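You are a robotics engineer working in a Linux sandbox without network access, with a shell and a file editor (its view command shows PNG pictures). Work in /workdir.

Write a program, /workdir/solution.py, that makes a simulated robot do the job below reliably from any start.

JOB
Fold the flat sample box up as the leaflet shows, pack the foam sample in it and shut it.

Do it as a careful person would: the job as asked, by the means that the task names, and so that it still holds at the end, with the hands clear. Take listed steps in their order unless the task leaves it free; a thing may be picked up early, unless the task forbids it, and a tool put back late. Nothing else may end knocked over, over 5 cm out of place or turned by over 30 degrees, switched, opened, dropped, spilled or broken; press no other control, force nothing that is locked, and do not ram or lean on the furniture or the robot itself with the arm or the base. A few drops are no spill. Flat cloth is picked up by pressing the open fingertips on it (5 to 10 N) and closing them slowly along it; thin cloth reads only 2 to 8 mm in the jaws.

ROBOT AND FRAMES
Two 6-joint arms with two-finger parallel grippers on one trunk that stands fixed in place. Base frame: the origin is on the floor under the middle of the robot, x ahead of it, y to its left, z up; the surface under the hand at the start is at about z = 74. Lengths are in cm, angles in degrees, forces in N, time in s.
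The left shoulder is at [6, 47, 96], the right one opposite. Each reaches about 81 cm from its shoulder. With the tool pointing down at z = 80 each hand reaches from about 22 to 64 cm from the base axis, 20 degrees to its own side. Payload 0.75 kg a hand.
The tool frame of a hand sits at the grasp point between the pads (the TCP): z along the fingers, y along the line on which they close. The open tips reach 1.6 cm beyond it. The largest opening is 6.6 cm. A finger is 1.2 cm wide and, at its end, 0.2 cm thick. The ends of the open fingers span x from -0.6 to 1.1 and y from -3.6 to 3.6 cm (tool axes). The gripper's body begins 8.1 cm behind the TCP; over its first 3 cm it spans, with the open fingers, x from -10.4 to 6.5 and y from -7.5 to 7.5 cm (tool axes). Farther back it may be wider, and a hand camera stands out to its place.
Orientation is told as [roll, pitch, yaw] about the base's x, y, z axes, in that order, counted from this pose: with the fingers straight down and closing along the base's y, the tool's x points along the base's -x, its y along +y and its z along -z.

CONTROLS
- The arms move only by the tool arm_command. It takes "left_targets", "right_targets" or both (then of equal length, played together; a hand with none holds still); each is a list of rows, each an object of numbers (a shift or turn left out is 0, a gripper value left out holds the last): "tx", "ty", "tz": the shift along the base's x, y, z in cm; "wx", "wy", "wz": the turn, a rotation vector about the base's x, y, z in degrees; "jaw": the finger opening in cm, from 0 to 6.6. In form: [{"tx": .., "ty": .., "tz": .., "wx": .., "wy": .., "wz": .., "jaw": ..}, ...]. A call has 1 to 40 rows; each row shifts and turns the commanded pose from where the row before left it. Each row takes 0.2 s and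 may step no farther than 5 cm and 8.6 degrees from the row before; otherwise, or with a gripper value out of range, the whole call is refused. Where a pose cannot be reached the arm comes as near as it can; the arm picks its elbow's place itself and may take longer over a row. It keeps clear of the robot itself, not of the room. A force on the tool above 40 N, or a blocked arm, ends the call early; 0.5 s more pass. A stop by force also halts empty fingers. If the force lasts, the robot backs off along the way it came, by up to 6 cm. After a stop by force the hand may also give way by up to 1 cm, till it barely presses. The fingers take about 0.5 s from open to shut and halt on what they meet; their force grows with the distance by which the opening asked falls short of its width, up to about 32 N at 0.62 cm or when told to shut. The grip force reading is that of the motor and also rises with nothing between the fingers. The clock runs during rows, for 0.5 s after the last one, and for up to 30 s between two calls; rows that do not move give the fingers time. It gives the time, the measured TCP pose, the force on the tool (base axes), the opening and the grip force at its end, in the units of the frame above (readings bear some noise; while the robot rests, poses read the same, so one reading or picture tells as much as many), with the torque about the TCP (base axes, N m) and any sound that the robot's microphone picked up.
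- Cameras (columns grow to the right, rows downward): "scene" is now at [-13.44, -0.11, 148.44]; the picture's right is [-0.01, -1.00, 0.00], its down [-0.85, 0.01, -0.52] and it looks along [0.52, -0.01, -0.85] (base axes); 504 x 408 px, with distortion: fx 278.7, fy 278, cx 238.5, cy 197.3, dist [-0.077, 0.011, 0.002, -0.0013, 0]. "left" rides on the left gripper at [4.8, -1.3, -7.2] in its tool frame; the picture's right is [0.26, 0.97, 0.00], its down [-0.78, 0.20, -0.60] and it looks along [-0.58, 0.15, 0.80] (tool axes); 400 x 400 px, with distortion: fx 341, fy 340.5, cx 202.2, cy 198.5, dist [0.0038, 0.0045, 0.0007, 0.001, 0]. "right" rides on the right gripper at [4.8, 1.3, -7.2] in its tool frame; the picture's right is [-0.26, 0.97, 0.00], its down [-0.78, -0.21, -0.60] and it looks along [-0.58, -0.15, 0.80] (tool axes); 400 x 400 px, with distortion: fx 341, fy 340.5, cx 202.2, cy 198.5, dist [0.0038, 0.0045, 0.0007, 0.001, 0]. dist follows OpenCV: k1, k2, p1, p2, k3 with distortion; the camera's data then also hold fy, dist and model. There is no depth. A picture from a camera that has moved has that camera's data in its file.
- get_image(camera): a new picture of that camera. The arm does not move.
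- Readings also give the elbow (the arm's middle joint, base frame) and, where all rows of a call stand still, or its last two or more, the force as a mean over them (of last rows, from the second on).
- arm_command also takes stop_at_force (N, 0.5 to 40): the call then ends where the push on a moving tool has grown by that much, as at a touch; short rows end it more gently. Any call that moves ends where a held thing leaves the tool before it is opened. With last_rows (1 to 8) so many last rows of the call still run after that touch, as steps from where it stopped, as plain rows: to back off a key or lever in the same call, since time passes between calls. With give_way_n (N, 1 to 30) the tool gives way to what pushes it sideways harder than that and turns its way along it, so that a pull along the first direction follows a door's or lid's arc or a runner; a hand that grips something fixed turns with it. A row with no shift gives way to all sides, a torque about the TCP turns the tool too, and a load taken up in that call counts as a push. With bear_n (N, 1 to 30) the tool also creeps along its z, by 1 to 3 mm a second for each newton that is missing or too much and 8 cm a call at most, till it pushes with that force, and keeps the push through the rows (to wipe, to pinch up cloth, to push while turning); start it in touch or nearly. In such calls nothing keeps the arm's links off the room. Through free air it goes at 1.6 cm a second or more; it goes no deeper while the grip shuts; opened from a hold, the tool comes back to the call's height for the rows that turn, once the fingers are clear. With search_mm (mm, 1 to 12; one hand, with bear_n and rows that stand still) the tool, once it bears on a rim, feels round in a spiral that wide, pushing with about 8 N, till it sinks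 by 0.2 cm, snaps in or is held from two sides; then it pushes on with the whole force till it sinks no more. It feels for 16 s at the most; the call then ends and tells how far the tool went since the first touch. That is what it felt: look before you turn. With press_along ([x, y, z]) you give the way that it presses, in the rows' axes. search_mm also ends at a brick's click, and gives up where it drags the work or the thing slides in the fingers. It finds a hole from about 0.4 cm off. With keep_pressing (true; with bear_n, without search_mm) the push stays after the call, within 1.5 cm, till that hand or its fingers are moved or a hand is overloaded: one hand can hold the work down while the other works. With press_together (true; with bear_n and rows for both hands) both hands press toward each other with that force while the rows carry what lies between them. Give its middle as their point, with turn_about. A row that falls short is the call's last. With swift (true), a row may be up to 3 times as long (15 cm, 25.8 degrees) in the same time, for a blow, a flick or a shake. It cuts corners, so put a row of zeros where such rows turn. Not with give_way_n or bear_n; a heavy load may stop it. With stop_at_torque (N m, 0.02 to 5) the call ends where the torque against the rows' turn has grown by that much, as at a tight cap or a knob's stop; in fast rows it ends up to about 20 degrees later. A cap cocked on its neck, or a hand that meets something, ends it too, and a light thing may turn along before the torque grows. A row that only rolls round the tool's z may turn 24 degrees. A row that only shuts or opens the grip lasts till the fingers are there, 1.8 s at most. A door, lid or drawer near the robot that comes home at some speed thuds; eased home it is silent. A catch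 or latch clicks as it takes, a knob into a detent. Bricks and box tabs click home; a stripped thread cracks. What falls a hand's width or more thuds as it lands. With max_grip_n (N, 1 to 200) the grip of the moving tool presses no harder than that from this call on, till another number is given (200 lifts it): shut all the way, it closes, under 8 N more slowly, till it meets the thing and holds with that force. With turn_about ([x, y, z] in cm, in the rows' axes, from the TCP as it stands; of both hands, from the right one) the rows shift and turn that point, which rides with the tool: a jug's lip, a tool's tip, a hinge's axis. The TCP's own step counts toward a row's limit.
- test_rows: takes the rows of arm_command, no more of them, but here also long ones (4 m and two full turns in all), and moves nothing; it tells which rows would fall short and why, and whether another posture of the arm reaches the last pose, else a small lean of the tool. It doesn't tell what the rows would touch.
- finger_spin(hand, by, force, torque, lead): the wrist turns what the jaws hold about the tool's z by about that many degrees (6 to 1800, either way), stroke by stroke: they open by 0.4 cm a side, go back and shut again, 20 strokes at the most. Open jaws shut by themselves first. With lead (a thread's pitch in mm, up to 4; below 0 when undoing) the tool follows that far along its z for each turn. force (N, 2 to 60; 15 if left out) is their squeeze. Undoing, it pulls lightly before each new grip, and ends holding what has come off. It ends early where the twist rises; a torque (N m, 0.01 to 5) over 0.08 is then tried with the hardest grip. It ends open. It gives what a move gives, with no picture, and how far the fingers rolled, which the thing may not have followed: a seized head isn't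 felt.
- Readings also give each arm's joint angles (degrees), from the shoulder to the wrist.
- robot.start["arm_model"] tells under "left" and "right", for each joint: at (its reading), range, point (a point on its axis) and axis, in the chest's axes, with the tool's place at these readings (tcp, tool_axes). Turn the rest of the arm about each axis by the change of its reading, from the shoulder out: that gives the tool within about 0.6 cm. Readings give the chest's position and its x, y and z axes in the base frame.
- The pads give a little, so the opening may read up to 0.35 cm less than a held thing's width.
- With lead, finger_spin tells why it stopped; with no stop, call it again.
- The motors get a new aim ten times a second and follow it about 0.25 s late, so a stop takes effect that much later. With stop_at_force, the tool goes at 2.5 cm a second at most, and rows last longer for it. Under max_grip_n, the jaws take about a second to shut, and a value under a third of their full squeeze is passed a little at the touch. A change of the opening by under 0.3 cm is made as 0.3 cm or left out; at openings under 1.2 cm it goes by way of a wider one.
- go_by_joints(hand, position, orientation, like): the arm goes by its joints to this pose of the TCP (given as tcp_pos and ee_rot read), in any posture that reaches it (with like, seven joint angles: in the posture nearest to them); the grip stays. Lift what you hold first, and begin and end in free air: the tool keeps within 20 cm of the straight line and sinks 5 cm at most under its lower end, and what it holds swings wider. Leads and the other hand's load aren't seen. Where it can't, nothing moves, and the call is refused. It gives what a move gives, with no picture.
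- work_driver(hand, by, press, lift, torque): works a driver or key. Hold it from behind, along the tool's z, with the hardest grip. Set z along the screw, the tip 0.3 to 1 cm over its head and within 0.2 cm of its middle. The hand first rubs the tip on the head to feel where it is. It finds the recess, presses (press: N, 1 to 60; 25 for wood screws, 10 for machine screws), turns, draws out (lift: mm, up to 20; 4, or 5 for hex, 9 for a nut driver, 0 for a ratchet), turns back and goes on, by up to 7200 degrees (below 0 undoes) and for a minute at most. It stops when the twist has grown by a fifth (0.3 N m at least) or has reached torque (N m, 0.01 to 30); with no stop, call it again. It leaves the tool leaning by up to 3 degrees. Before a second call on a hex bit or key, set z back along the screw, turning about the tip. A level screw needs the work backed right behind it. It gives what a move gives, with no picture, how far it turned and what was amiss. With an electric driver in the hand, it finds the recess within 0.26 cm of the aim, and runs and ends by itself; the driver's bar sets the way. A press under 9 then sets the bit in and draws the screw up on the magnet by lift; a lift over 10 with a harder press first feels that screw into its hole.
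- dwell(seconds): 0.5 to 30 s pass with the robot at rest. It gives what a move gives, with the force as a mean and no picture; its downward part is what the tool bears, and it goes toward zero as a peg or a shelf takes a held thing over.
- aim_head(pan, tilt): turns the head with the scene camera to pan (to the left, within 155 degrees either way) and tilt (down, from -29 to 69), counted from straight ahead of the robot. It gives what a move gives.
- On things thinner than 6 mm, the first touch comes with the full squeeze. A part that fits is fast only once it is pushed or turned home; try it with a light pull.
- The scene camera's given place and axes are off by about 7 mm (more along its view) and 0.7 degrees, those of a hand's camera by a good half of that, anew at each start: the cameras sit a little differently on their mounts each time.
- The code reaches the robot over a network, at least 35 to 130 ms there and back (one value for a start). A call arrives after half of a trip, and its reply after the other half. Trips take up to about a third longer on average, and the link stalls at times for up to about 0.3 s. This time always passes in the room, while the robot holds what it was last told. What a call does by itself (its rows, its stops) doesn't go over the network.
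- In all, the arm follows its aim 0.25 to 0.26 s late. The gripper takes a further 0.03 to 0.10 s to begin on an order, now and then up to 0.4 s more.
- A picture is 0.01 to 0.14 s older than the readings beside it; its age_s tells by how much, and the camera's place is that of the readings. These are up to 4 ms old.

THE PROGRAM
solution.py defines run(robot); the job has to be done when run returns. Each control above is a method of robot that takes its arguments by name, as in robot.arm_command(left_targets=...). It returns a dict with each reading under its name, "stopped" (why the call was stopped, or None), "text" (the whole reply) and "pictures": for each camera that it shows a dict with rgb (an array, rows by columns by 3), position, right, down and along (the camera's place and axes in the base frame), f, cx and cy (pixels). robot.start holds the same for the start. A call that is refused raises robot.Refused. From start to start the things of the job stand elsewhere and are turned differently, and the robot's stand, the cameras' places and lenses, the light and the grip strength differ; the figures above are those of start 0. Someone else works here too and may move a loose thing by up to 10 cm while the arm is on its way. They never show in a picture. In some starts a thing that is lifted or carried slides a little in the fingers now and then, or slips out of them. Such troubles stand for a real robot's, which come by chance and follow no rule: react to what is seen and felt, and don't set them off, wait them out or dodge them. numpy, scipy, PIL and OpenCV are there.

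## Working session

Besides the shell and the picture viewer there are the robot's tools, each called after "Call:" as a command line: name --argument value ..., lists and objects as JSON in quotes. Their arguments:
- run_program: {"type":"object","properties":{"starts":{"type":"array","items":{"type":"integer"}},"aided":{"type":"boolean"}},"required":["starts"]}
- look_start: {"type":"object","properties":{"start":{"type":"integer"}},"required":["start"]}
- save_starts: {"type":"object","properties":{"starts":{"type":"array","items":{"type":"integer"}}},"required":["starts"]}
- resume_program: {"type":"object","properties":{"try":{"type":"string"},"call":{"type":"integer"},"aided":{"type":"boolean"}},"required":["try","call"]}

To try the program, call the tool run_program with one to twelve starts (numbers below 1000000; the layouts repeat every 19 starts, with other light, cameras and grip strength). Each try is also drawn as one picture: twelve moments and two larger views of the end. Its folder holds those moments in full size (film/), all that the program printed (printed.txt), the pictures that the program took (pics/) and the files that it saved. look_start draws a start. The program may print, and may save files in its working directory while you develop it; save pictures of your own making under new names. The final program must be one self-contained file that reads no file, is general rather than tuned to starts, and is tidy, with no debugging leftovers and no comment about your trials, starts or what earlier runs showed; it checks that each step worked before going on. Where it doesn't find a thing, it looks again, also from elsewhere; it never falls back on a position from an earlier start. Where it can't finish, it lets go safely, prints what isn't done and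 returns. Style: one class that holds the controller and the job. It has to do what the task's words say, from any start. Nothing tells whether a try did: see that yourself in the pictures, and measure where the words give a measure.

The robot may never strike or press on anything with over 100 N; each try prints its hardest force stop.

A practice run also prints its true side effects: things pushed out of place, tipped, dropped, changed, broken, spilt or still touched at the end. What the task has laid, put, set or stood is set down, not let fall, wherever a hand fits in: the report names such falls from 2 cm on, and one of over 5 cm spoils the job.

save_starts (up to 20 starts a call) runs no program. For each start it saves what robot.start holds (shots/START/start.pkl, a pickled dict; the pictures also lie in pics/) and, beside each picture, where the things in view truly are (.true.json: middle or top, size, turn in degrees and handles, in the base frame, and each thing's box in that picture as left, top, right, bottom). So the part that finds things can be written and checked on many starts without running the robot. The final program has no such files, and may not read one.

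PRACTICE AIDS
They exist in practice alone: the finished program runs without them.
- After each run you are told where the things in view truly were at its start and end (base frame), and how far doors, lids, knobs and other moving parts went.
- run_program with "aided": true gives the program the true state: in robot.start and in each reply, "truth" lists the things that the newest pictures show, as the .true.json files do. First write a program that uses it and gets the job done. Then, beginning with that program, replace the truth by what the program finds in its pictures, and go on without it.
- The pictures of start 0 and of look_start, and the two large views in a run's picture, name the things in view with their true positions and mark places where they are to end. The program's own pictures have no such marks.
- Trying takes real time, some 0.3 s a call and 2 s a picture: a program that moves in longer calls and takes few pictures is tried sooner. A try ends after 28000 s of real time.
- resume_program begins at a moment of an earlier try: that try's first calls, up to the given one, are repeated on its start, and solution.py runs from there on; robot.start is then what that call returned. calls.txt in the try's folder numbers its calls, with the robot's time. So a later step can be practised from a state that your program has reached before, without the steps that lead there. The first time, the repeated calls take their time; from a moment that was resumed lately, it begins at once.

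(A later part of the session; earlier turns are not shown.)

Call:
run_program --starts '[276,277,278,279,280,281,282,283,284,285]' --aided false

```text
start 276: the program ran to its end; ended at 1067 s after 448 calls; force stops 0; side effects: none; picture: runs/094_start276/film.png
truly, at the start (base frame, cm): flat sample box middle [32.6, 22.8, 74.1], turned 12.0 degrees; foam sample middle [39.5, -5.2, 75.7], turned 98.0 degrees; flat sample box inside top [32.6, 22.9, 74.2], turned 12.0 degrees; flat sample box back wall middle [30.1, 34.1, 74.1], turned to -0.0 degrees (shut 90.0, open 0.0); flat sample box inner wall middle [36.3, 6.0, 74.1], turned to -0.0 degrees (shut 90.0, open 0.0); flat sample box left front ear middle [23.2, 8.8, 74.1], turned to -0.0 degrees (shut 90.0, open 0.0); flat sample box lid middle [27.8, 45.1, 74.1], turned to 0.0 degrees (shut 90.0, open 0.0); flat sample box wall top middle [35.7, 8.7, 74.1], turned to -0.0 degrees (shut 90.0, open 0.0); flat sample box right back ear middle [42.1, 36.7, 74.1], turned to 0.0 degrees (shut 90.0, open 0.0); flat sample box front wall middle [35.1, 11.5, 74.1], turned to -0.0 degrees (shut 90.0, open 0.0); flat sample box right lid wing middle [38.7, 47.9, 74.1], turned to 0.0 degrees (shut 90.0, open 0.0); flat sample box right side middle [44.5, 25.4, 74.1], turned to 0.0 degrees (shut 90.0, open 0.0); flat sample box left side middle [20.7, 20.2, 74.1], turned to 0.0 degrees (shut 90.0, open 0.0); flat sample box lid flap middle [25.4, 55.6, 74.1], turned to 0.0 degrees (shut 90.0, open 0.0); flat sample box right front ear middle [47.0, 14.0, 74.1], turned to -0.0 degrees (shut 90.0, open 0.0)
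truly, at the end (base frame, cm): flat sample box middle [32.7, -4.4, 74.1], turned 0.0 degrees; flat sample box wall top middle [32.8, -13.2, 79.3], turned to 94.7 degrees (shut 90.0, open 0.0); flat sample box inner wall middle [32.8, -12.9, 76.7], turned to 84.5 degrees (shut 90.0, open 0.0); yellow t-shirt middle [30.9, -68.9, 77.5], its own corners (two of the hem, then the upper outer ends) [[22.9, -68.4, 74.2], [30.6, -66.5, 74.1], [32.7, -78.9, 74.1], [24.9, -61.7, 74.3]], the middle of its top edge [40.2, -74.1, 74.2], 18% lying open; flat sample box right front ear middle [39.5, -13.1, 76.7], turned to 89.6 degrees (shut 90.0, open 0.0); flat sample box lid middle [32.7, -3.9, 79.1], turned to 93.3 degrees (shut 90.0, open 0.0)
truly, parts that move: flat sample box back wall turns from 90 (shut) to 0 (open) degrees: -0 at the start, -7.9 to 88.4 on the way, 88.4 at the end; flat sample box inner wall turns from 90 (shut) to 0 (open) degrees: -0 at the start, -0 to 106.7 on the way, 84.5 at the end; flat sample box left front ear turns from 90 (shut) to 0 (open) degrees: -0 at the start, -12.9 to 155.3 on the way, 89.6 at the end; flat sample box lid turns from 90 (shut) to 0 (open) degrees: 0 at the start, -5.8 to 93.3 on the way, 93.3 at the end; flat sample box wall top turns from 90 (shut) to 0 (open) degrees: -0 at the start, -0 to 99.4 on the way, 94.7 at the end; flat sample box right back ear turns from 90 (shut) to 0 (open) degrees: 0 at the start, -9.6 to 155.3 on the way, 89.5 at the end; flat sample box front wall turns from 90 (shut) to 0 (open) degrees: -0 at the start, -0.1 to 90.5 on the way, 89.5 at the end; flat sample box right lid wing turns from 90 (shut) to 0 (open) degrees: 0 at the start, -2 to 155 on the way, 90.8 at the end
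While raising the sides: the far side does not come up.
The box is folded, packed and shut.

start 277: the program ran to its end; ended at 1139 s after 467 calls; force stops 0; side effects: none; picture: runs/094_start277/film.png
truly, at the start (base frame, cm): flat sample box middle [45.9, 21.3, 74.1], turned 2.0 degrees; foam sample middle [44.0, -7.1, 75.7], turned -152.0 degrees; flat sample box inside top [45.9, 21.4, 74.2], turned 2.0 degrees; flat sample box left front ear middle [34.2, 9.2, 74.1], turned to -0.0 degrees (shut 90.0, open 0.0); flat sample box inner wall middle [46.6, 4.1, 74.1], turned to -0.0 degrees (shut 90.0, open 0.0); flat sample box wall top middle [46.5, 6.9, 74.1], turned to -0.0 degrees (shut 90.0, open 0.0); flat sample box left side middle [33.7, 20.8, 74.1], turned to 0.0 degrees (shut 90.0, open 0.0); flat sample box front wall middle [46.4, 9.8, 74.1], turned to -0.0 degrees (shut 90.0, open 0.0); flat sample box left back ear middle [33.2, 32.3, 74.1], turned to 0.0 degrees (shut 90.0, open 0.0); flat sample box back wall middle [45.4, 32.9, 74.1], turned to -0.0 degrees (shut 90.0, open 0.0); flat sample box left lid wing middle [33.6, 44.0, 74.1], turned to 0.0 degrees (shut 90.0, open 0.0); flat sample box right front ear middle [58.6, 10.2, 74.1], turned to -0.0 degrees (shut 90.0, open 0.0); flat sample box lid middle [44.9, 44.1, 74.1], turned to 0.0 degrees (shut 90.0, open 0.0); flat sample box right side middle [58.1, 21.9, 74.1], turned to 0.0 degrees (shut 90.0, open 0.0); flat sample box right back ear middle [57.6, 33.3, 74.1], turned to 0.0 degrees (shut 90.0, open 0.0); flat sample box right lid wing middle [56.2, 44.9, 74.1], turned to 0.0 degrees (shut 90.0, open 0.0)
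truly, at the end (base frame, cm): flat sample box middle [37.5, 0.9, 74.1], turned 5.0 degrees; yellow t-shirt middle [40.9, -68.9, 77.5], its own corners (two of the hem, then the upper outer ends) [[33.0, -68.4, 74.2], [40.6, -66.5, 74.1], [42.7, -78.8, 74.1], [34.9, -61.7, 74.3]], the middle of its top edge [50.2, -74.1, 74.2], 18% lying open; flat sample box back wall middle [36.7, 10.0, 76.7], turned to 87.8 degrees (shut 90.0, open 0.0); flat sample box wall top middle [38.2, -7.8, 79.3], turned to 94.4 degrees (shut 90.0, open 0.0); flat sample box right back ear middle [43.5, 10.2, 76.7], turned to 89.5 degrees (shut 90.0, open 0.0); flat sample box inner wall middle [38.2, -7.5, 76.7], turned to 84.8 degrees (shut 90.0, open 0.0)
truly, parts that move: flat sample box left front ear turns from 90 (shut) to 0 (open) degrees: -0 at the start, -24.5 to 154.9 on the way, 87.7 at the end; flat sample box inner wall turns from 90 (shut) to 0 (open) degrees: -0 at the start, -0 to 107.2 on the way, 84.8 at the end; flat sample box wall top turns from 90 (shut) to 0 (open) degrees: -0 at the start, -0.1 to 100.3 on the way, 94.4 at the end; flat sample box left side turns from 90 (shut) to 0 (open) degrees: 0 at the start, 0 to 147.9 on the way, 89.7 at the end; flat sample box front wall turns from 90 (shut) to 0 (open) degrees: -0 at the start, -0 to 90.5 on the way, 89.5 at the end; flat sample box left back ear turns from 90 (shut) to 0 (open) degrees: 0 at the start, -24.4 to 157.9 on the way, 88.8 at the end; flat sample box back wall turns from 90 (shut) to 0 (open) degrees: -0 at the start, -6.3 to 90.5 on the way, 87.8 at the end; flat sample box left lid wing turns from 90 (shut) to 0 (open) degrees: 0 at the start, 0 to 156.8 on the way, 91.6 at the end
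While raising the sides: the foam has moved.
The box is folded, packed and shut.

start 278: the program ran to its end; ended at 1265 s after 539 calls; force stops 0; side effects: none; picture: runs/094_start278/film.png
truly, at the start (base frame, cm): flat sample box middle [29.6, 12.5, 74.1], turned -10.0 degrees; foam sample middle [33.2, -11.8, 75.8], turned -87.0 degrees; flat sample box inside top [29.6, 12.6, 74.2], turned -10.0 degrees; flat sample box right lid wing middle [44.8, 33.3, 74.1], turned to 0.0 degrees (shut 90.0, open 0.0); flat sample box right back ear middle [43.6, 21.7, 74.1], turned to 0.0 degrees (shut 90.0, open 0.0); flat sample box lid middle [33.6, 34.9, 74.1], turned to 0.0 degrees (shut 90.0, open 0.0); flat sample box back wall middle [31.6, 23.9, 74.1], turned to -0.0 degrees (shut 90.0, open 0.0); flat sample box inner wall middle [26.6, -4.4, 74.1], turned to -0.0 degrees (shut 90.0, open 0.0); flat sample box wall top middle [27.1, -1.7, 74.1], turned to -0.0 degrees (shut 90.0, open 0.0); flat sample box front wall middle [27.6, 1.1, 74.1], turned to -0.0 degrees (shut 90.0, open 0.0); leaflet for the sample box middle [60.9, 13.1, 87.3], turned -88.0 degrees; flat sample box lid flap middle [35.5, 45.6, 74.1], turned to 0.0 degrees (shut 90.0, open 0.0); flat sample box right front ear middle [39.5, -1.1, 74.1], turned to -0.0 degrees (shut 90.0, open 0.0); flat sample box right side middle [41.6, 10.4, 74.1], turned to 0.0 degrees (shut 90.0, open 0.0); flat sample box left lid wing middle [22.5, 37.3, 74.1], turned to 0.0 degrees (shut 90.0, open 0.0)
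truly, at the end (base frame, cm): flat sample box middle [35.7, 1.3, 74.1], turned 5.0 degrees; foam sample middle [35.7, 1.8, 75.9], turned -176.0 degrees; flat sample box inside top [35.7, 1.4, 74.2], turned 5.0 degrees; flat sample box back wall middle [35.0, 10.3, 76.7], turned to 87.8 degrees (shut 90.0, open 0.0); flat sample box wall top middle [36.4, -7.5, 79.3], turned to 92.1 degrees (shut 90.0, open 0.0); flat sample box right back ear middle [41.8, 10.5, 76.7], turned to 89.5 degrees (shut 90.0, open 0.0); flat sample box left front ear middle [29.7, -8.0, 76.7], turned to 89.6 degrees (shut 90.0, open 0.0); flat sample box front wall middle [36.4, -7.7, 76.7], turned to 89.5 degrees (shut 90.0, open 0.0); yellow t-shirt middle [25.9, -73.9, 77.5], its own corners (two of the hem, then the upper outer ends) [[17.9, -73.4, 74.2], [25.6, -71.5, 74.1], [27.7, -83.9, 74.1], [19.9, -66.7, 74.3]], the middle of its top edge [35.2, -79.1, 74.2], 18% lying open; flat sample box inner wall middle [36.4, -7.2, 76.7], turned to 87.1 degrees (shut 90.0, open 0.0)
truly, parts that move: flat sample box right lid wing turns from 90 (shut) to 0 (open) degrees: 0 at the start, -1.2 to 154.9 on the way, 90.6 at the end; flat sample box right back ear turns from 90 (shut) to 0 (open) degrees: 0 at the start, -14.5 to 155.1 on the way, 89.5 at the end; flat sample box lid turns from 90 (shut) to 0 (open) degrees: 0 at the start, -5.2 to 94.3 on the way, 94.2 at the end; flat sample box back wall turns from 90 (shut) to 0 (open) degrees: -0 at the start, -7.1 to 90.5 on the way, 87.8 at the end; flat sample box inner wall turns from 90 (shut) to 0 (open) degrees: -0 at the start, -0.1 to 107.1 on the way, 87.1 at the end; flat sample box wall top turns from 90 (shut) to 0 (open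) degrees: -0 at the start, -0.1 to 99.4 on the way, 92.1 at the end; flat sample box front wall turns from 90 (shut) to 0 (open) degrees: -0 at the start, -0 to 90.5 on the way, 89.5 at the end; flat sample box lid flap turns from 90 (shut) to 0 (open) degrees: 0 at the start, -19.3 to 120.7 on the way, 92.6 at the end
The box is folded, packed and shut.

start 279: the program ran to its end; ended at 979 s after 424 calls; force stops 0; side effects: none; picture: runs/094_start279/film.png
truly, at the start (base frame, cm): flat sample box middle [40.2, 16.4, 74.1], turned -3.0 degrees; foam sample middle [46.0, -15.2, 75.7], turned 17.0 degrees; flat sample box inside top [40.2, 16.5, 74.2], turned -3.0 degrees; flat sample box left back ear middle [28.6, 28.4, 74.1], turned to 0.0 degrees (shut 90.0, open 0.0); flat sample box back wall middle [40.8, 27.9, 74.1], turned to -0.0 degrees (shut 90.0, open 0.0); flat sample box left side middle [28.0, 16.9, 74.1], turned to 0.0 degrees (shut 90.0, open 0.0); flat sample box left lid wing middle [30.0, 40.0, 74.1], turned to 0.0 degrees (shut 90.0, open 0.0); flat sample box lid middle [41.3, 39.1, 74.1], turned to 0.0 degrees (shut 90.0, open 0.0); flat sample box right back ear middle [52.9, 27.3, 74.1], turned to 0.0 degrees (shut 90.0, open 0.0); flat sample box left front ear middle [27.5, 5.3, 74.1], turned to -0.0 degrees (shut 90.0, open 0.0); flat sample box front wall middle [39.7, 4.8, 74.1], turned to -0.0 degrees (shut 90.0, open 0.0); flat sample box right side middle [52.4, 15.8, 74.1], turned to 0.0 degrees (shut 90.0, open 0.0); flat sample box inner wall middle [39.5, -0.8, 74.1], turned to -0.0 degrees (shut 90.0, open 0.0); flat sample box wall top middle [39.6, 2.0, 74.1], turned to -0.0 degrees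 (shut 90.0, open 0.0); flat sample box right lid wing middle [52.6, 39.0, 74.1], turned to 0.0 degrees (shut 90.0, open 0.0); flat sample box lid flap middle [41.8, 49.9, 74.1], turned to 0.0 degrees (shut 90.0, open 0.0)
truly, at the end (base frame, cm): flat sample box middle [38.0, 1.5, 74.1], turned 8.0 degrees; foam sample middle [38.4, 2.2, 75.9], turned 7.0 degrees; flat sample box inside top [38.0, 1.6, 74.2], turned 8.0 degrees; flat sample box back wall middle [36.8, 10.5, 76.7], turned to 87.8 degrees (shut 90.0, open 0.0); flat sample box left back ear middle [30.0, 9.3, 76.7], turned to 89.5 degrees (shut 90.0, open 0.0); flat sample box wall top middle [39.1, -7.2, 79.3], turned to 92.1 degrees (shut 90.0, open 0.0); flat sample box left front ear middle [32.5, -8.0, 76.7], turned to 89.6 degrees (shut 90.0, open 0.0); flat sample box right back ear middle [43.6, 11.1, 76.7], turned to 89.5 degrees (shut 90.0, open 0.0); flat sample box front wall middle [39.2, -7.4, 76.7], turned to 89.5 degrees (shut 90.0, open 0.0); flat sample box inner wall middle [39.1, -6.9, 76.7], turned to 87.1 degrees (shut 90.0, open 0.0)
truly, parts that move: flat sample box left back ear turns from 90 (shut) to 0 (open) degrees: 0 at the start, -22.5 to 157.8 on the way, 89.5 at the end; flat sample box back wall turns from 90 (shut) to 0 (open) degrees: -0 at the start, -1.5 to 90.5 on the way, 87.8 at the end; flat sample box left side turns from 90 (shut) to 0 (open) degrees: 0 at the start, 0 to 147.6 on the way, 89.5 at the end; flat sample box left lid wing turns from 90 (shut) to 0 (open) degrees: 0 at the start, 0 to 158 on the way, 91.9 at the end; flat sample box lid turns from 90 (shut) to 0 (open) degrees: 0 at the start, -5 to 94.1 on the way, 94.1 at the end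; flat sample box right back ear turns from 90 (shut) to 0 (open) degrees: 0 at the start, -10 to 155.9 on the way, 89.5 at the end; flat sample box left front ear turns from 90 (shut) to 0 (open) degrees: -0 at the start, -23.7 to 155.3 on the way, 89.6 at the end; flat sample box front wall turns from 90 (shut) to 0 (open) degrees: -0 at the start, -0 to 90.5 on the way, 89.5 at the end
The box is folded, packed and shut.

start 280: the program ran to its end; ended at 992 s after 405 calls; force stops 0; side effects: none; picture: runs/094_start280/film.png
truly, at the start (base frame, cm): flat sample box middle [39.9, 11.3, 74.1], turned 6.0 degrees; foam sample middle [37.8, -12.0, 75.8], turned -169.0 degrees; flat sample box inside top [39.9, 11.4, 74.2], turned 6.0 degrees; flat sample box back wall middle [38.7, 22.8, 74.1], turned to -0.0 degrees (shut 90.0, open 0.0); flat sample box left back ear middle [26.6, 21.4, 74.1], turned to 0.0 degrees (shut 90.0, open 0.0); flat sample box left side middle [27.7, 10.0, 74.1], turned to 0.0 degrees (shut 90.0, open 0.0); flat sample box right back ear middle [50.8, 23.9, 74.1], turned to 0.0 degrees (shut 90.0, open 0.0); flat sample box lid middle [37.5, 33.9, 74.1], turned to 0.0 degrees (shut 90.0, open 0.0); flat sample box right side middle [52.0, 12.5, 74.1], turned to 0.0 degrees (shut 90.0, open 0.0); flat sample box left lid wing middle [26.2, 33.1, 74.1], turned to 0.0 degrees (shut 90.0, open 0.0); flat sample box front wall middle [41.1, -0.3, 74.1], turned to -0.0 degrees (shut 90.0, open 0.0); flat sample box right lid wing middle [48.7, 35.5, 74.1], turned to 0.0 degrees (shut 90.0, open 0.0); flat sample box inner wall middle [41.6, -5.9, 74.1], turned to -0.0 degrees (shut 90.0, open 0.0); flat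 sample box left front ear middle [29.0, -1.6, 74.1], turned to -0.0 degrees (shut 90.0, open 0.0); flat sample box wall top middle [41.4, -3.1, 74.1], turned to -0.0 degrees (shut 90.0, open 0.0); leaflet for the sample box middle [65.5, 31.3, 87.3], turned -92.0 degrees
truly, at the end (base frame, cm): flat sample box middle [36.5, 0.8, 74.1], turned 2.0 degrees; flat sample box wall top middle [36.8, -8.0, 79.3], turned to 94.0 degrees (shut 90.0, open 0.0); leaflet for the sample box middle [65.5, 31.3, 87.3], turned -92.0 degrees; flat sample box back wall middle [36.2, 9.8, 76.7], turned to 87.8 degrees (shut 90.0, open 0.0); flat sample box inner wall middle [36.8, -7.7, 76.7], turned to 85.2 degrees (shut 90.0, open 0.0); flat sample box right back ear middle [43.0, 9.8, 76.7], turned to 89.5 degrees (shut 90.0, open 0.0); yellow t-shirt middle [30.9, -73.9, 77.5], its own corners (two of the hem, then the upper outer ends) [[23.0, -73.4, 74.2], [30.6, -71.5, 74.1], [32.7, -83.8, 74.1], [24.9, -66.7, 74.3]], the middle of its top edge [40.2, -79.1, 74.2], 18% lying open
truly, parts that move: flat sample box back wall turns from 90 (shut) to 0 (open) degrees: -0 at the start, -7.1 to 90.5 on the way, 87.8 at the end; flat sample box left back ear turns from 90 (shut) to 0 (open) degrees: 0 at the start, -24.9 to 157.9 on the way, 89.2 at the end; flat sample box left side turns from 90 (shut) to 0 (open) degrees: 0 at the start, 0 to 148.1 on the way, 89.6 at the end; flat sample box right back ear turns from 90 (shut) to 0 (open) degrees: 0 at the start, -5.5 to 156.2 on the way, 89.5 at the end; flat sample box lid turns from 90 (shut) to 0 (open) degrees: 0 at the start, -5.1 to 94.2 on the way, 94.2 at the end; flat sample box right side turns from 90 (shut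) to 0 (open) degrees: 0 at the start, 0 to 138.2 on the way, 89.9 at the end; flat sample box left lid wing turns from 90 (shut) to 0 (open) degrees: 0 at the start, 0 to 154.7 on the way, 90.3 at the end; flat sample box front wall turns from 90 (shut) to 0 (open) degrees: -0 at the start, -0 to 90.5 on the way, 89.5 at the end
The box is folded, packed and shut.

start 281: the program ran to its end; ended at 1116 s after 476 calls; force stops 0; side effects: none; picture: runs/094_start281/film.png
truly, at the start (base frame, cm): flat sample box middle [35.1, 24.2, 74.1], turned -8.0 degrees; foam sample middle [35.6, -9.3, 75.7], turned -56.0 degrees; flat sample box inside top [35.2, 24.3, 74.2], turned -8.0 degrees; flat sample box inner wall middle [32.9, 7.2, 74.1], turned to -0.0 degrees (shut 90.0, open 0.0); flat sample box back wall middle [36.7, 35.7, 74.1], turned to -0.0 degrees (shut 90.0, open 0.0); flat sample box wall top middle [33.2, 9.9, 74.1], turned to -0.0 degrees (shut 90.0, open 0.0); flat sample box front wall middle [33.6, 12.7, 74.1], turned to -0.0 degrees (shut 90.0, open 0.0); flat sample box right back ear middle [48.7, 34.0, 74.1], turned to 0.0 degrees (shut 90.0, open 0.0); flat sample box right side middle [47.2, 22.6, 74.1], turned to 0.0 degrees (shut 90.0, open 0.0); flat sample box left back ear middle [24.6, 37.2, 74.1], turned to 0.0 degrees (shut 90.0, open 0.0); flat sample box right front ear middle [45.7, 11.1, 74.1], turned to -0.0 degrees (shut 90.0, open 0.0); flat sample box left side middle [23.0, 25.8, 74.1], turned to 0.0 degrees (shut 90.0, open 0.0); flat sample box lid middle [38.2, 46.8, 74.1], turned to 0.0 degrees (shut 90.0, open 0.0); flat sample box left front ear middle [21.5, 14.3, 74.1], turned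 to -0.0 degrees (shut 90.0, open 0.0); flat sample box right lid wing middle [49.4, 45.7, 74.1], turned to 0.0 degrees (shut 90.0, open 0.0); flat sample box left lid wing middle [27.0, 48.7, 74.1], turned to 0.0 degrees (shut 90.0, open 0.0)
truly, at the end (base frame, cm): flat sample box middle [33.3, 1.0, 74.1], turned -8.0 degrees; foam sample middle [59.3, -29.6, 75.7], turned -90.0 degrees; flat sample box inside top [33.4, 1.1, 74.2], turned -8.0 degrees; flat sample box lid flap middle [37.4, 29.8, 87.1], turned to -1.8 degrees (shut 90.0, open 0.0); flat sample box left lid wing middle [25.0, 23.1, 80.9], turned to 12.2 degrees (shut 90.0, open 0.0); flat sample box lid middle [36.2, 21.5, 80.3], turned to 31.4 degrees (shut 90.0, open 0.0); flat sample box right lid wing middle [45.2, 19.2, 82.1], turned to 89.3 degrees (shut 90.0, open 0.0); flat sample box left back ear middle [27.8, 10.6, 76.7], turned to 87.7 degrees (shut 90.0, open 0.0); flat sample box back wall middle [34.9, 12.4, 74.5], turned to 7.9 degrees (shut 90.0, open 0.0); flat sample box wall top middle [32.1, -7.7, 79.3], turned to 86.9 degrees (shut 90.0, open 0.0); leaflet for the sample box middle [65.1, 25.2, 87.3], turned -89.0 degrees; flat sample box right front ear middle [38.7, -8.6, 76.7], turned to 89.6 degrees (shut 90.0, open 0.0); flat sample box right back ear middle [41.3, 8.8, 76.7], turned to 87.4 degrees (shut 90.0, open 0.0); yellow t-shirt middle [30.9, -73.9, 77.5], its own corners (two of the hem, then the upper outer ends) [[23.0, -73.4, 74.2], [30.6, -71.5, 74.1], [32.7, -83.8, 74.1], [24.9, -66.7, 74.3]], the middle of its top edge [40.2, -79.1, 74.2], 18% lying open
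truly, parts that move: flat sample box inner wall turns from 90 (shut) to 0 (open) degrees: -0 at the start, -0 to 106.9 on the way, 92 at the end; flat sample box back wall turns from 90 (shut) to 0 (open) degrees: -0 at the start, -7.5 to 82.8 on the way, 7.9 at the end; flat sample box wall top turns from 90 (shut) to 0 (open) degrees: -0 at the start, -0 to 102.3 on the way, 86.9 at the end; flat sample box front wall turns from 90 (shut) to 0 (open) degrees: -0 at the start, -0.1 to 90.5 on the way, 89.8 at the end; flat sample box right back ear turns from 90 (shut) to 0 (open) degrees: 0 at the start, -13.9 to 156.5 on the way, 87.4 at the end; flat sample box right side turns from 90 (shut) to 0 (open) degrees: 0 at the start, 0 to 147.2 on the way, 90 at the end; flat sample box left back ear turns from 90 (shut) to 0 (open) degrees: 0 at the start, -24.1 to 157.5 on the way, 87.7 at the end; flat sample box right front ear turns from 90 (shut) to 0 (open) degrees: -0 at the start, -13.6 to 155.7 on the way, 89.6 at the end
While raising the sides: the far side does not come up.
While bending the back wall, wings and flap: the left hand has no room.
While bending the back wall, wings and flap: the left hand has no room.
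While bending the back wall, wings and flap: the left hand has no room.
While bending the back wall, wings and flap: the left hand has no room.
While bending the back wall, wings and flap: the left hand has no room.
While bending the back wall, wings and flap: the left hand has no room.
Not done: bending the back wall, wings and flap, packing the foam, shutting the lid.

start 282: the program ran to its end; ended at 1119 s after 501 calls; force stops 0; side effects: none; picture: runs/094_start282/film.png
truly, at the start (base frame, cm): flat sample box middle [26.9, 8.0, 74.1], turned 30.0 degrees; foam sample middle [38.3, -15.2, 75.7], turned 40.0 degrees; flat sample box inside top [26.8, 8.1, 74.2], turned 30.0 degrees; flat sample box inner wall middle [35.5, -6.9, 74.1], turned to -0.0 degrees (shut 90.0, open 0.0); flat sample box wall top middle [34.1, -4.4, 74.1], turned to -0.0 degrees (shut 90.0, open 0.0); flat sample box front wall middle [32.7, -2.0, 74.1], turned to -0.0 degrees (shut 90.0, open 0.0); flat sample box left front ear middle [22.2, -8.2, 74.1], turned to -0.0 degrees (shut 90.0, open 0.0); flat sample box right front ear middle [43.3, 4.0, 74.1], turned to -0.0 degrees (shut 90.0, open 0.0); flat sample box right side middle [37.5, 14.1, 74.1], turned to -0.0 degrees (shut 90.0, open 0.0); flat sample box right back ear middle [31.7, 24.1, 74.1], turned to 0.0 degrees (shut 90.0, open 0.0); flat sample box back wall middle [21.1, 18.0, 74.1], turned to -0.0 degrees (shut 90.0, open 0.0); leaflet for the sample box middle [60.6, 19.9, 87.3], turned -90.0 degrees; flat sample box right lid wing middle [25.1, 33.7, 74.1], turned to 0.0 degrees (shut 90.0, open 0.0); flat sample box lid middle [15.5, 27.7, 74.1], turned to -0.0 degrees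 (shut 90.0, open 0.0)
truly, at the end (base frame, cm): flat sample box middle [36.4, -0.4, 74.1], turned 2.0 degrees; flat sample box inside top [36.4, -0.3, 74.2], turned 2.0 degrees; flat sample box wall top middle [36.8, -9.1, 79.3], turned to 93.5 degrees (shut 90.0, open 0.0); flat sample box front wall middle [36.8, -9.4, 76.7], turned to 89.5 degrees (shut 90.0, open 0.0); leaflet for the sample box middle [60.6, 19.9, 87.3], turned -90.0 degrees; flat sample box inner wall middle [36.7, -8.8, 76.7], turned to 85.7 degrees (shut 90.0, open 0.0); flat sample box right front ear middle [43.4, -8.8, 76.7], turned to 89.6 degrees (shut 90.0, open 0.0)
truly, parts that move: flat sample box inner wall turns from 90 (shut) to 0 (open) degrees: -0 at the start, -0 to 108.9 on the way, 85.7 at the end; flat sample box wall top turns from 90 (shut) to 0 (open) degrees: -0 at the start, -0 to 99.4 on the way, 93.5 at the end; flat sample box front wall turns from 90 (shut) to 0 (open) degrees: -0 at the start, -0.1 to 90.5 on the way, 89.5 at the end; flat sample box left front ear turns from 90 (shut) to 0 (open) degrees: -0 at the start, -0 to 154.7 on the way, 89.6 at the end; flat sample box right front ear turns from 90 (shut) to 0 (open) degrees: -0 at the start, -14.7 to 154.1 on the way, 89.6 at the end; flat sample box right side turns from 90 (shut) to 0 (open) degrees: -0 at the start, -0 to 147.7 on the way, 89.5 at the end; flat sample box right back ear turns from 90 (shut) to 0 (open) degrees: 0 at the start, -15 to 155 on the way, 89.5 at the end; flat sample box back wall turns from 90 (shut) to 0 (open) degrees: -0 at the start, -7.4 to 87.3 on the way, 87.3 at the end
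While folding the front wall: the left hand finds no free way.
The box is folded, packed and shut.

start 283: the program ran to its end; ended at 1021 s after 441 calls; force stops 0; side effects: none; picture: runs/094_start283/film.png
truly, at the start (base frame, cm): flat sample box middle [35.8, 1.5, 74.1], turned 15.0 degrees; foam sample middle [33.1, -18.4, 75.9], turned -139.0 degrees; flat sample box inside top [35.8, 1.6, 74.2], turned 15.0 degrees; flat sample box inner wall middle [40.4, -15.1, 74.1], turned to -0.0 degrees (shut 90.0, open 0.0); flat sample box wall top middle [39.6, -12.4, 74.1], turned to -0.0 degrees (shut 90.0, open 0.0); flat sample box back wall middle [32.8, 12.7, 74.1], turned to 0.0 degrees (shut 90.0, open 0.0); flat sample box front wall middle [38.9, -9.6, 74.1], turned to 0.0 degrees (shut 90.0, open 0.0); flat sample box left front ear middle [27.2, -12.9, 74.1], turned to 0.0 degrees (shut 90.0, open 0.0); flat sample box left back ear middle [21.0, 9.4, 74.1], turned to 0.0 degrees (shut 90.0, open 0.0); flat sample box left side middle [24.0, -1.7, 74.1], turned to 0.0 degrees (shut 90.0, open 0.0); flat sample box lid middle [29.8, 23.5, 74.1], turned to -0.0 degrees (shut 90.0, open 0.0); flat sample box right back ear middle [44.5, 15.8, 74.1], turned to -0.0 degrees (shut 90.0, open 0.0); flat sample box right side middle [47.6, 4.8, 74.1], turned to -0.0 degrees (shut 90.0, open 0.0); flat sample box right front ear middle [50.6, -6.5, 74.1], turned to 0.0 degrees (shut 90.0, open 0.0); flat sample box right lid wing middle [40.6, 26.8, 74.1], turned to 0.0 degrees (shut 90.0, open 0.0); flat sample box lid flap middle [27.0, 33.9, 74.1], turned to -0.0 degrees (shut 90.0, open 0.0)
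truly, at the end (base frame, cm): flat sample box middle [31.6, -4.3, 74.1], turned -1.0 degrees; flat sample box wall top middle [31.4, -13.0, 79.3], turned to 94.7 degrees (shut 90.0, open 0.0); flat sample box inner wall middle [31.4, -12.7, 76.7], turned to 84.4 degrees (shut 90.0, open 0.0); flat sample box lid flap middle [31.5, -12.4, 76.5], turned to 85.6 degrees (shut 90.0, open 0.0); flat sample box back wall middle [31.7, 4.8, 76.7], turned to 87.8 degrees (shut 90.0, open 0.0); flat sample box lid middle [31.6, -3.7, 79.0], turned to 94.2 degrees (shut 90.0, open 0.0)
truly, parts that move: flat sample box inner wall turns from 90 (shut) to 0 (open) degrees: -0 at the start, -0 to 106.8 on the way, 84.4 at the end; flat sample box wall top turns from 90 (shut) to 0 (open) degrees: -0 at the start, -0 to 100.6 on the way, 94.7 at the end; flat sample box back wall turns from 90 (shut) to 0 (open) degrees: 0 at the start, -7.4 to 90.5 on the way, 87.8 at the end; flat sample box front wall turns from 90 (shut) to 0 (open) degrees: 0 at the start, 0 to 90.5 on the way, 89.5 at the end; flat sample box left front ear turns from 90 (shut) to 0 (open) degrees: 0 at the start, -25.3 to 156 on the way, 89.6 at the end; flat sample box left back ear turns from 90 (shut) to 0 (open) degrees: 0 at the start, -25.2 to 158 on the way, 88.9 at the end; flat sample box left side turns from 90 (shut) to 0 (open) degrees: 0 at the start, 0 to 148.2 on the way, 90.1 at the end; flat sample box lid turns from 90 (shut) to 0 (open) degrees: -0 at the start, -5.5 to 94.3 on the way, 94.2 at the end
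The box is folded, packed and shut.

start 284: the program ran to its end; ended at 1025 s after 430 calls; force stops 0; side effects: none; picture: runs/094_start284/film.png
truly, at the start (base frame, cm): flat sample box middle [46.6, 9.0, 74.1], turned 2.0 degrees; foam sample middle [50.0, -20.4, 75.7], turned 99.0 degrees; flat sample box inside top [46.6, 9.1, 74.2], turned 2.0 degrees; flat sample box left side middle [34.4, 8.6, 74.1], turned to 0.0 degrees (shut 90.0, open 0.0); flat sample box left back ear middle [34.1, 20.1, 74.1], turned to 0.0 degrees (shut 90.0, open 0.0); flat sample box left front ear middle [34.8, -3.0, 74.1], turned to -0.0 degrees (shut 90.0, open 0.0); flat sample box inner wall middle [47.1, -8.2, 74.1], turned to -0.0 degrees (shut 90.0, open 0.0); flat sample box wall top middle [47.0, -5.4, 74.1], turned to -0.0 degrees (shut 90.0, open 0.0); flat sample box back wall middle [46.3, 20.6, 74.1], turned to -0.0 degrees (shut 90.0, open 0.0); flat sample box front wall middle [46.9, -2.6, 74.1], turned to -0.0 degrees (shut 90.0, open 0.0); flat sample box left lid wing middle [34.6, 31.8, 74.1], turned to 0.0 degrees (shut 90.0, open 0.0); flat sample box lid middle [46.0, 31.8, 74.1], turned to 0.0 degrees (shut 90.0, open 0.0); flat sample box right side middle [58.8, 9.3, 74.1], turned to 0.0 degrees (shut 90.0, open 0.0); flat sample box right back ear middle [58.4, 20.8, 74.1], turned to 0.0 degrees (shut 90.0, open 0.0); flat sample box right front ear middle [59.1, -2.3, 74.1], turned to -0.0 degrees (shut 90.0, open 0.0); flat sample box right lid wing middle [57.3, 32.4, 74.1], turned to 0.0 degrees (shut 90.0, open 0.0)
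truly, at the end (base frame, cm): flat sample box middle [37.6, 0.1, 74.1], turned 5.0 degrees; flat sample box wall top middle [38.3, -8.7, 79.3], turned to 93.5 degrees (shut 90.0, open 0.0); flat sample box inner wall middle [38.3, -8.4, 76.7], turned to 85.7 degrees (shut 90.0, open 0.0); flat sample box back wall middle [36.9, 9.1, 76.7], turned to 87.8 degrees (shut 90.0, open 0.0); flat sample box lid flap middle [38.3, -8.0, 76.5], turned to 85.6 degrees (shut 90.0, open 0.0); flat sample box right back ear middle [43.7, 9.3, 76.7], turned to 89.5 degrees (shut 90.0, open 0.0)
truly, parts that move: flat sample box left side turns from 90 (shut) to 0 (open) degrees: 0 at the start, -0.1 to 150.5 on the way, 89.5 at the end; flat sample box left back ear turns from 90 (shut) to 0 (open) degrees: 0 at the start, -28.8 to 157.7 on the way, 88.7 at the end; flat sample box left front ear turns from 90 (shut) to 0 (open) degrees: -0 at the start, -28.9 to 155.1 on the way, 87.7 at the end; flat sample box inner wall turns from 90 (shut) to 0 (open) degrees: -0 at the start, -0.1 to 105.4 on the way, 85.7 at the end; flat sample box wall top turns from 90 (shut) to 0 (open) degrees: -0 at the start, -0.1 to 99.7 on the way, 93.5 at the end; flat sample box back wall turns from 90 (shut) to 0 (open) degrees: -0 at the start, -6.9 to 90.5 on the way, 87.8 at the end; flat sample box front wall turns from 90 (shut) to 0 (open) degrees: -0 at the start, -0 to 90.5 on the way, 89.5 at the end; flat sample box left lid wing turns from 90 (shut) to 0 (open) degrees: 0 at the start, 0 to 158.9 on the way, 92.3 at the end
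The box is folded, packed and shut.

start 285: the program ran to its end; ended at 1186 s after 510 calls; force stops 0; side effects: none; picture: runs/094_start285/film.png
truly, at the start (base frame, cm): flat sample box middle [31.4, 1.5, 74.1], turned -12.0 degrees; foam sample middle [34.4, -22.8, 75.8], turned 118.0 degrees; flat sample box inside top [31.5, 1.6, 74.2], turned -12.0 degrees; flat sample box right front ear middle [41.0, -12.4, 74.1], turned to -0.0 degrees (shut 90.0, open 0.0); flat sample box back wall middle [33.8, 12.8, 74.1], turned to -0.0 degrees (shut 90.0, open 0.0); flat sample box inner wall middle [27.9, -15.4, 74.1], turned to -0.0 degrees (shut 90.0, open 0.0); flat sample box wall top middle [28.5, -12.6, 74.1], turned to -0.0 degrees (shut 90.0, open 0.0); flat sample box front wall middle [29.1, -9.9, 74.1], turned to -0.0 degrees (shut 90.0, open 0.0); flat sample box right back ear middle [45.7, 10.2, 74.1], turned to 0.0 degrees (shut 90.0, open 0.0); flat sample box left back ear middle [21.9, 15.2, 74.1], turned to 0.0 degrees (shut 90.0, open 0.0); flat sample box lid middle [36.1, 23.8, 74.1], turned to 0.0 degrees (shut 90.0, open 0.0); flat sample box right side middle [43.4, -1.0, 74.1], turned to 0.0 degrees (shut 90.0, open 0.0); flat sample box left side middle [19.5, 4.0, 74.1], turned to 0.0 degrees (shut 90.0, open 0.0); flat sample box right lid wing middle [47.2, 21.8, 74.1], turned to 0.0 degrees (shut 90.0, open 0.0); leaflet for the sample box middle [61.8, 8.8, 87.3], turned -92.0 degrees; flat sample box left lid wing middle [25.1, 26.4, 74.1], turned to 0.0 degrees (shut 90.0, open 0.0)
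truly, at the end (base frame, cm): flat sample box middle [37.8, -3.8, 74.1], turned 1.0 degrees; foam sample middle [29.1, -35.2, 75.7], turned 135.0 degrees; flat sample box inside top [37.8, -3.7, 74.2], turned 1.0 degrees; flat sample box lid flap middle [37.2, 25.8, 86.7], turned to -2.1 degrees (shut 90.0, open 0.0); flat sample box left lid wing middle [26.1, 17.0, 80.7], turned to 11.2 degrees (shut 90.0, open 0.0); flat sample box lid middle [37.3, 17.1, 80.2], turned to 27.6 degrees (shut 90.0, open 0.0); flat sample box right lid wing middle [46.7, 16.4, 82.1], turned to 87.0 degrees (shut 90.0, open 0.0); flat sample box wall top middle [38.0, -12.5, 79.3], turned to 88.1 degrees (shut 90.0, open 0.0); flat sample box left front ear middle [31.3, -12.7, 76.7], turned to 89.6 degrees (shut 90.0, open 0.0); flat sample box front wall middle [38.0, -12.8, 76.7], turned to 89.5 degrees (shut 90.0, open 0.0); flat sample box inner wall middle [38.0, -12.3, 76.8], turned to 91.0 degrees (shut 90.0, open 0.0); flat sample box right front ear middle [44.7, -12.4, 76.7], turned to 89.6 degrees (shut 90.0, open 0.0); flat sample box back wall middle [37.6, 7.7, 74.5], turned to 9.7 degrees (shut 90.0, open 0.0)
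truly, parts that move: flat sample box right front ear turns from 90 (shut) to 0 (open) degrees: -0 at the start, -14 to 154.6 on the way, 89.6 at the end; flat sample box back wall turns from 90 (shut) to 0 (open) degrees: -0 at the start, -3 to 70.7 on the way, 9.7 at the end; flat sample box inner wall turns from 90 (shut) to 0 (open) degrees: -0 at the start, -0.1 to 105.6 on the way, 91 at the end; flat sample box wall top turns from 90 (shut) to 0 (open) degrees: -0 at the start, -0.1 to 101.9 on the way, 88.1 at the end; flat sample box front wall turns from 90 (shut) to 0 (open) degrees: -0 at the start, -0 to 90.5 on the way, 89.5 at the end; flat sample box right back ear turns from 90 (shut) to 0 (open) degrees: 0 at the start, -13.9 to 156.8 on the way, 87.8 at the end; flat sample box left back ear turns from 90 (shut) to 0 (open) degrees: 0 at the start, -28.4 to 158.1 on the way, 88.8 at the end; flat sample box lid turns from 90 (shut) to 0 (open) degrees: 0 at the start, -5.3 to 73.3 on the way, 27.6 at the end
While bending the back wall, wings and flap: the left hand has no room.
While bending the back wall, wings and flap: the left hand has no room.
While bending the back wall, wings and flap: the left hand has no room.
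While bending the back wall, wings and flap: the left hand has no room.
While bending the back wall, wings and flap: the left hand has no room.
While bending the back wall, wings and flap: the left hand has no room.
Not done: bending the back wall, wings and flap, packing the foam, shutting the lid.
```

```bash
cd /workdir; cat dev/seq.py | head -30; for s in 281 285; do ls runs/094_start$s/pics | grep scene.png | tail -32 | tr '\n' ' '; echo; tail -100 runs/094_start$s/calls.txt | awk '{printf "%s:%s:%s ", $1,$2,substr($4,1,3)}'; echo; done; grep -n "has no room" -B25 -A25 src/d_hand.py src/b_arm.py | cut -d- -f3- | head -120
```

```text
# seq.py run from to [step] -> /tmp/a.png : scene pictures (by picture number) around the box
import sys, glob, json, re, numpy as np, cv2
r=glob.glob(f'/workdir/runs/{sys.argv[1]}')[0]; a,b=map(int,sys.argv[2:4]); step=int(sys.argv[4]) if len(sys.argv)>4 else 1
num=lambda f:int(re.search(r'/(\d+)_\w+\.png',f)[1])
fs=[f for f in sorted(glob.glob(r+'/pics/*_scene.png'),key=num) if a<=num(f)<=b][::step][:12]
tiles=[]
for f in fs:
    im=cv2.imread(f); j=json.load(open(f[:-4]+'.json'))
    p=np.array([37,6,76.])-j['position']; z=p@j['along']
    u=int(j['cx']+j['f']*(p@j['right'])/z); v=int(j['cy']+j['f']*(p@j['down'])/z)
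    t=cv2.resize(im[v-55:v+50,u-85:u+85],None,fx=2.5,fy=2.5,interpolation=cv2.INTER_CUBIC)
    cv2.putText(t,str(num(f)),(3,14),0,0.5,(0,255,255),1); tiles.append(t)
while len(tiles)%3: tiles.append(tiles[0]*0)
cv2.imwrite('/tmp/a.png',np.vstack([np.hstack(tiles[i:i+3]) for i in range(0,len(tiles),3)]))
335_scene.png 336_scene.png 338_scene.png 357_scene.png 361_scene.png 364_scene.png 373_scene.png 376_scene.png 391_scene.png 403_scene.png 415_scene.png 420_scene.png 422_scene.png 432_scene.png 433_scene.png 435_scene.png 443_scene.png 444_scene.png 446_scene.png 452_scene.png 454_scene.png 461_scene.png 462_scene.png 465_scene.png 473_scene.png 474_scene.png 477_scene.png 486_scene.png 488_scene.png 496_scene.png 497_scene.png 499_scene.png 
377:887.4:arm 378:888.3:arm 379:889.6:arm 380:894.7:arm 381:897.3:dwe 382:899.1:arm 383:902.7:dwe 384:906.0:arm 385:906.1:get 386:909.1:arm 387:910.9:arm 388:918.0:arm 389:919.4:arm 390:919.5:get 391:928.2:arm 392:928.3:get 393:930.4:arm 394:931.2:arm 395:932.1:arm 396:932.9:arm 397:934.3:arm 398:936.5:arm 399:937.3:arm 400:938.7:arm 401:945.6:arm 402:945.7:get 403:946.8:get 404:954.5:arm 405:954.6:get 406:956.8:arm 407:957.6:arm 408:958.5:arm 409:959.3:arm 410:960.6:arm 411:962.9:arm 412:969.7:arm 413:969.9:get 414:971.0:get 415:978.8:arm 416:978.9:get 417:981.2:arm 418:982.0:arm 419:982.8:arm 420:985.0:arm 421:991.9:arm 422:992.0:get 423:1000.3:arm 424:1000.4:get 425:1002.5:arm 426:1003.8:arm 427:1006.1:arm 428:1006.9:arm 429:1008.3:arm 430:1014.0:arm 431:1014.1:get 432:1015.3:get 433:1023.7:arm 434:1024.8:arm 435:1024.9:get 436:1027.0:arm 437:1027.9:arm 438:1028.7:arm 439:1030.0:arm 440:1032.3:arm 441:1039.3:arm 442:1040.4:arm 443:1040.5:get 444:1042.1:get 445:1050.4:arm 446:1051.4:arm 447:1051.5:get 448:1053.6:arm 449:1054.4:arm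 450:1055.4:arm 451:1056.2:arm 452:1057.2:arm 453:1059.4:arm 454:1066.6:arm 455:1067.7:arm 456:1067.8:get 457:1076.0:arm 458:1076.1:get 459:1078.2:arm 460:1079.1:arm 461:1080.5:arm 462:1083.5:arm 463:1084.5:arm 464:1086.0:arm 465:1092.5:arm 466:1092.7:get 467:1093.9:get 468:1101.4:arm 469:1101.5:get 470:1103.7:arm 471:1104.8:arm 472:1105.6:arm 473:1106.4:arm 474:1107.3:arm 475:1109.3:arm 476:1115.8:arm 
384_scene.png 394_scene.png 397_scene.png 410_scene.png 422_scene.png 423_scene.png 425_scene.png 431_scene.png 433_scene.png 443_scene.png 444_scene.png 446_scene.png 452_scene.png 453_scene.png 455_scene.png 462_scene.png 464_scene.png 472_scene.png 473_scene.png 476_scene.png 496_scene.png 501_scene.png 502_scene.png 505_scene.png 514_scene.png 517_scene.png 525_scene.png 526_scene.png 528_scene.png 534_scene.png 535_scene.png 537_scene.png 
411:951.4:arm 412:951.4:get 413:952.9:get 414:960.8:arm 415:960.9:get 416:962.9:arm 417:963.7:arm 418:965.0:arm 419:967.5:arm 420:974.3:arm 421:974.4:get 422:975.6:get 423:983.5:arm 424:983.6:get 425:985.7:arm 426:986.5:arm 427:987.2:arm 428:988.0:arm 429:990.6:arm 430:997.4:arm 431:997.6:get 432:1007.0:arm 433:1007.0:get 434:1009.0:arm 435:1009.8:arm 436:1010.6:arm 437:1012.8:arm 438:1013.5:arm 439:1014.9:arm 440:1021.1:arm 441:1021.1:get 442:1022.4:get 443:1030.6:arm 444:1031.6:arm 445:1031.7:get 446:1033.8:arm 447:1034.5:arm 448:1035.3:arm 449:1036.2:arm 450:1037.6:arm 451:1041.8:arm 452:1047.8:arm 453:1055.0:arm 454:1056.0:arm 455:1057.4:arm 456:1058.1:arm 457:1058.9:arm 458:1059.7:arm 459:1060.9:arm 460:1065.7:arm 461:1068.3:dwe 462:1070.0:arm 463:1073.6:dwe 464:1076.8:arm 465:1076.8:get 466:1080.0:arm 467:1082.2:arm 468:1089.2:arm 469:1090.2:arm 470:1090.2:get 471:1092.0:get 472:1100.3:arm 473:1101.3:arm 474:1101.3:get 475:1103.4:arm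 476:1104.2:arm 477:1105.0:arm 478:1105.8:arm 479:1106.5:arm 480:1108.7:arm 481:1115.7:arm 482:1116.6:arm 483:1116.7:get 484:1126.4:arm 485:1127.5:arm 486:1127.6:get 487:1129.6:arm 488:1130.4:arm 489:1131.7:arm 490:1135.4:arm 491:1136.2:arm 492:1137.6:arm 493:1143.8:arm 494:1143.8:get 495:1145.0:get 496:1152.6:arm 497:1152.7:get 498:1154.7:arm 499:1155.5:arm 500:1156.3:arm 501:1158.4:arm 502:1164.8:arm 503:1164.9:get 504:1166.3:get 505:1173.9:arm 506:1174.0:get 507:1176.0:arm 508:1177.3:arm 509:1179.5:arm 510:1186.2:arm 

    def joints(self, h, way, frame=None):
        return self.ik(h, [T for T, _ in self.placed(h, way, frame)])

    def scope(self, h, way, frame=None, other=None):
        """How much room this way leaves to the joints and round the arm."""
        q = self.joints(h, way, frame)
        leeway = self.leeway(h, q) / 3
        return min(leeway, self.room(h, q, max(jaw for _, jaw in way), other)) if leeway > 0 else leeway

    def merit(self, h, way, frame=None, then=(), other=None):
        """The scope of this way and then of the other hand's ways; this hand's better order of fingers is chosen."""
        merits, kept = [], self.flip[OTHER[h]]
        for self.flip[h] in (0, 1):
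            merit = self.scope(h, way, frame, other)
            for theirs in then:
                if merit > max(merits, default=-np.inf):
                    merit = min(merit, self.merit(OTHER[h], theirs, frame, other=self.joints(h, way[-1:], frame)[0]))
            merits.append(merit)
        self.flip.update({h: int(np.argmax(merits)), OTHER[h]: kept})
        return max(merits)

    def approach(self, h, way, frame=None, then=()):
        """Travels to the start of a way."""
        if self.merit(h, way, frame, then) < 0:
src/d_hand.py:208:            raise Stuck(f'the {h} hand has no room')
        self.travel(h, self.joints(h, way[:1], frame)[0], way[0][1])

    def go(self, h, way, step=1.5, frame=None, **options):
        self.move(h, self.placed(h, way, frame), step, **options)

    def fit_box(self, views, free):
        """Fits the box to these views, from several guesses if need be. Gives the first view, or None if none fits."""
        box, fold, fits = self.box, self.fold, []
        guesses = [{}] + [{name: low + f * (high - low) for name, (low, high) in free.items()}
                          for f in (0.2, 0.4, 0.7, 0.9) if free]
        for guess in guesses:
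            self.box, self.fold = box, {**fold, **guess}
            good, bad = self.track(views, free)
            if good > 60 and bad < 0.35 * good:
                fits.append((good - 2 * bad - 15 * bool(guess), -len(fits), self.box, self.fold))
                if bad < 0.12 * good:
                    break
        self.box, self.fold = max(fits)[2:] if fits else (box, fold)
        return views[0] if fits else None

    def look(self, free=None, hand=None):
        """Looks where the box is and how the free folds (name: range) stand, and gives the scene view."""
        view = self.search(lambda scene: self.fit_box([scene, self.snap(hand)] if hand else [scene], free or {}))
        if view is None:
            raise Stuck('the box does not look as it should')
```

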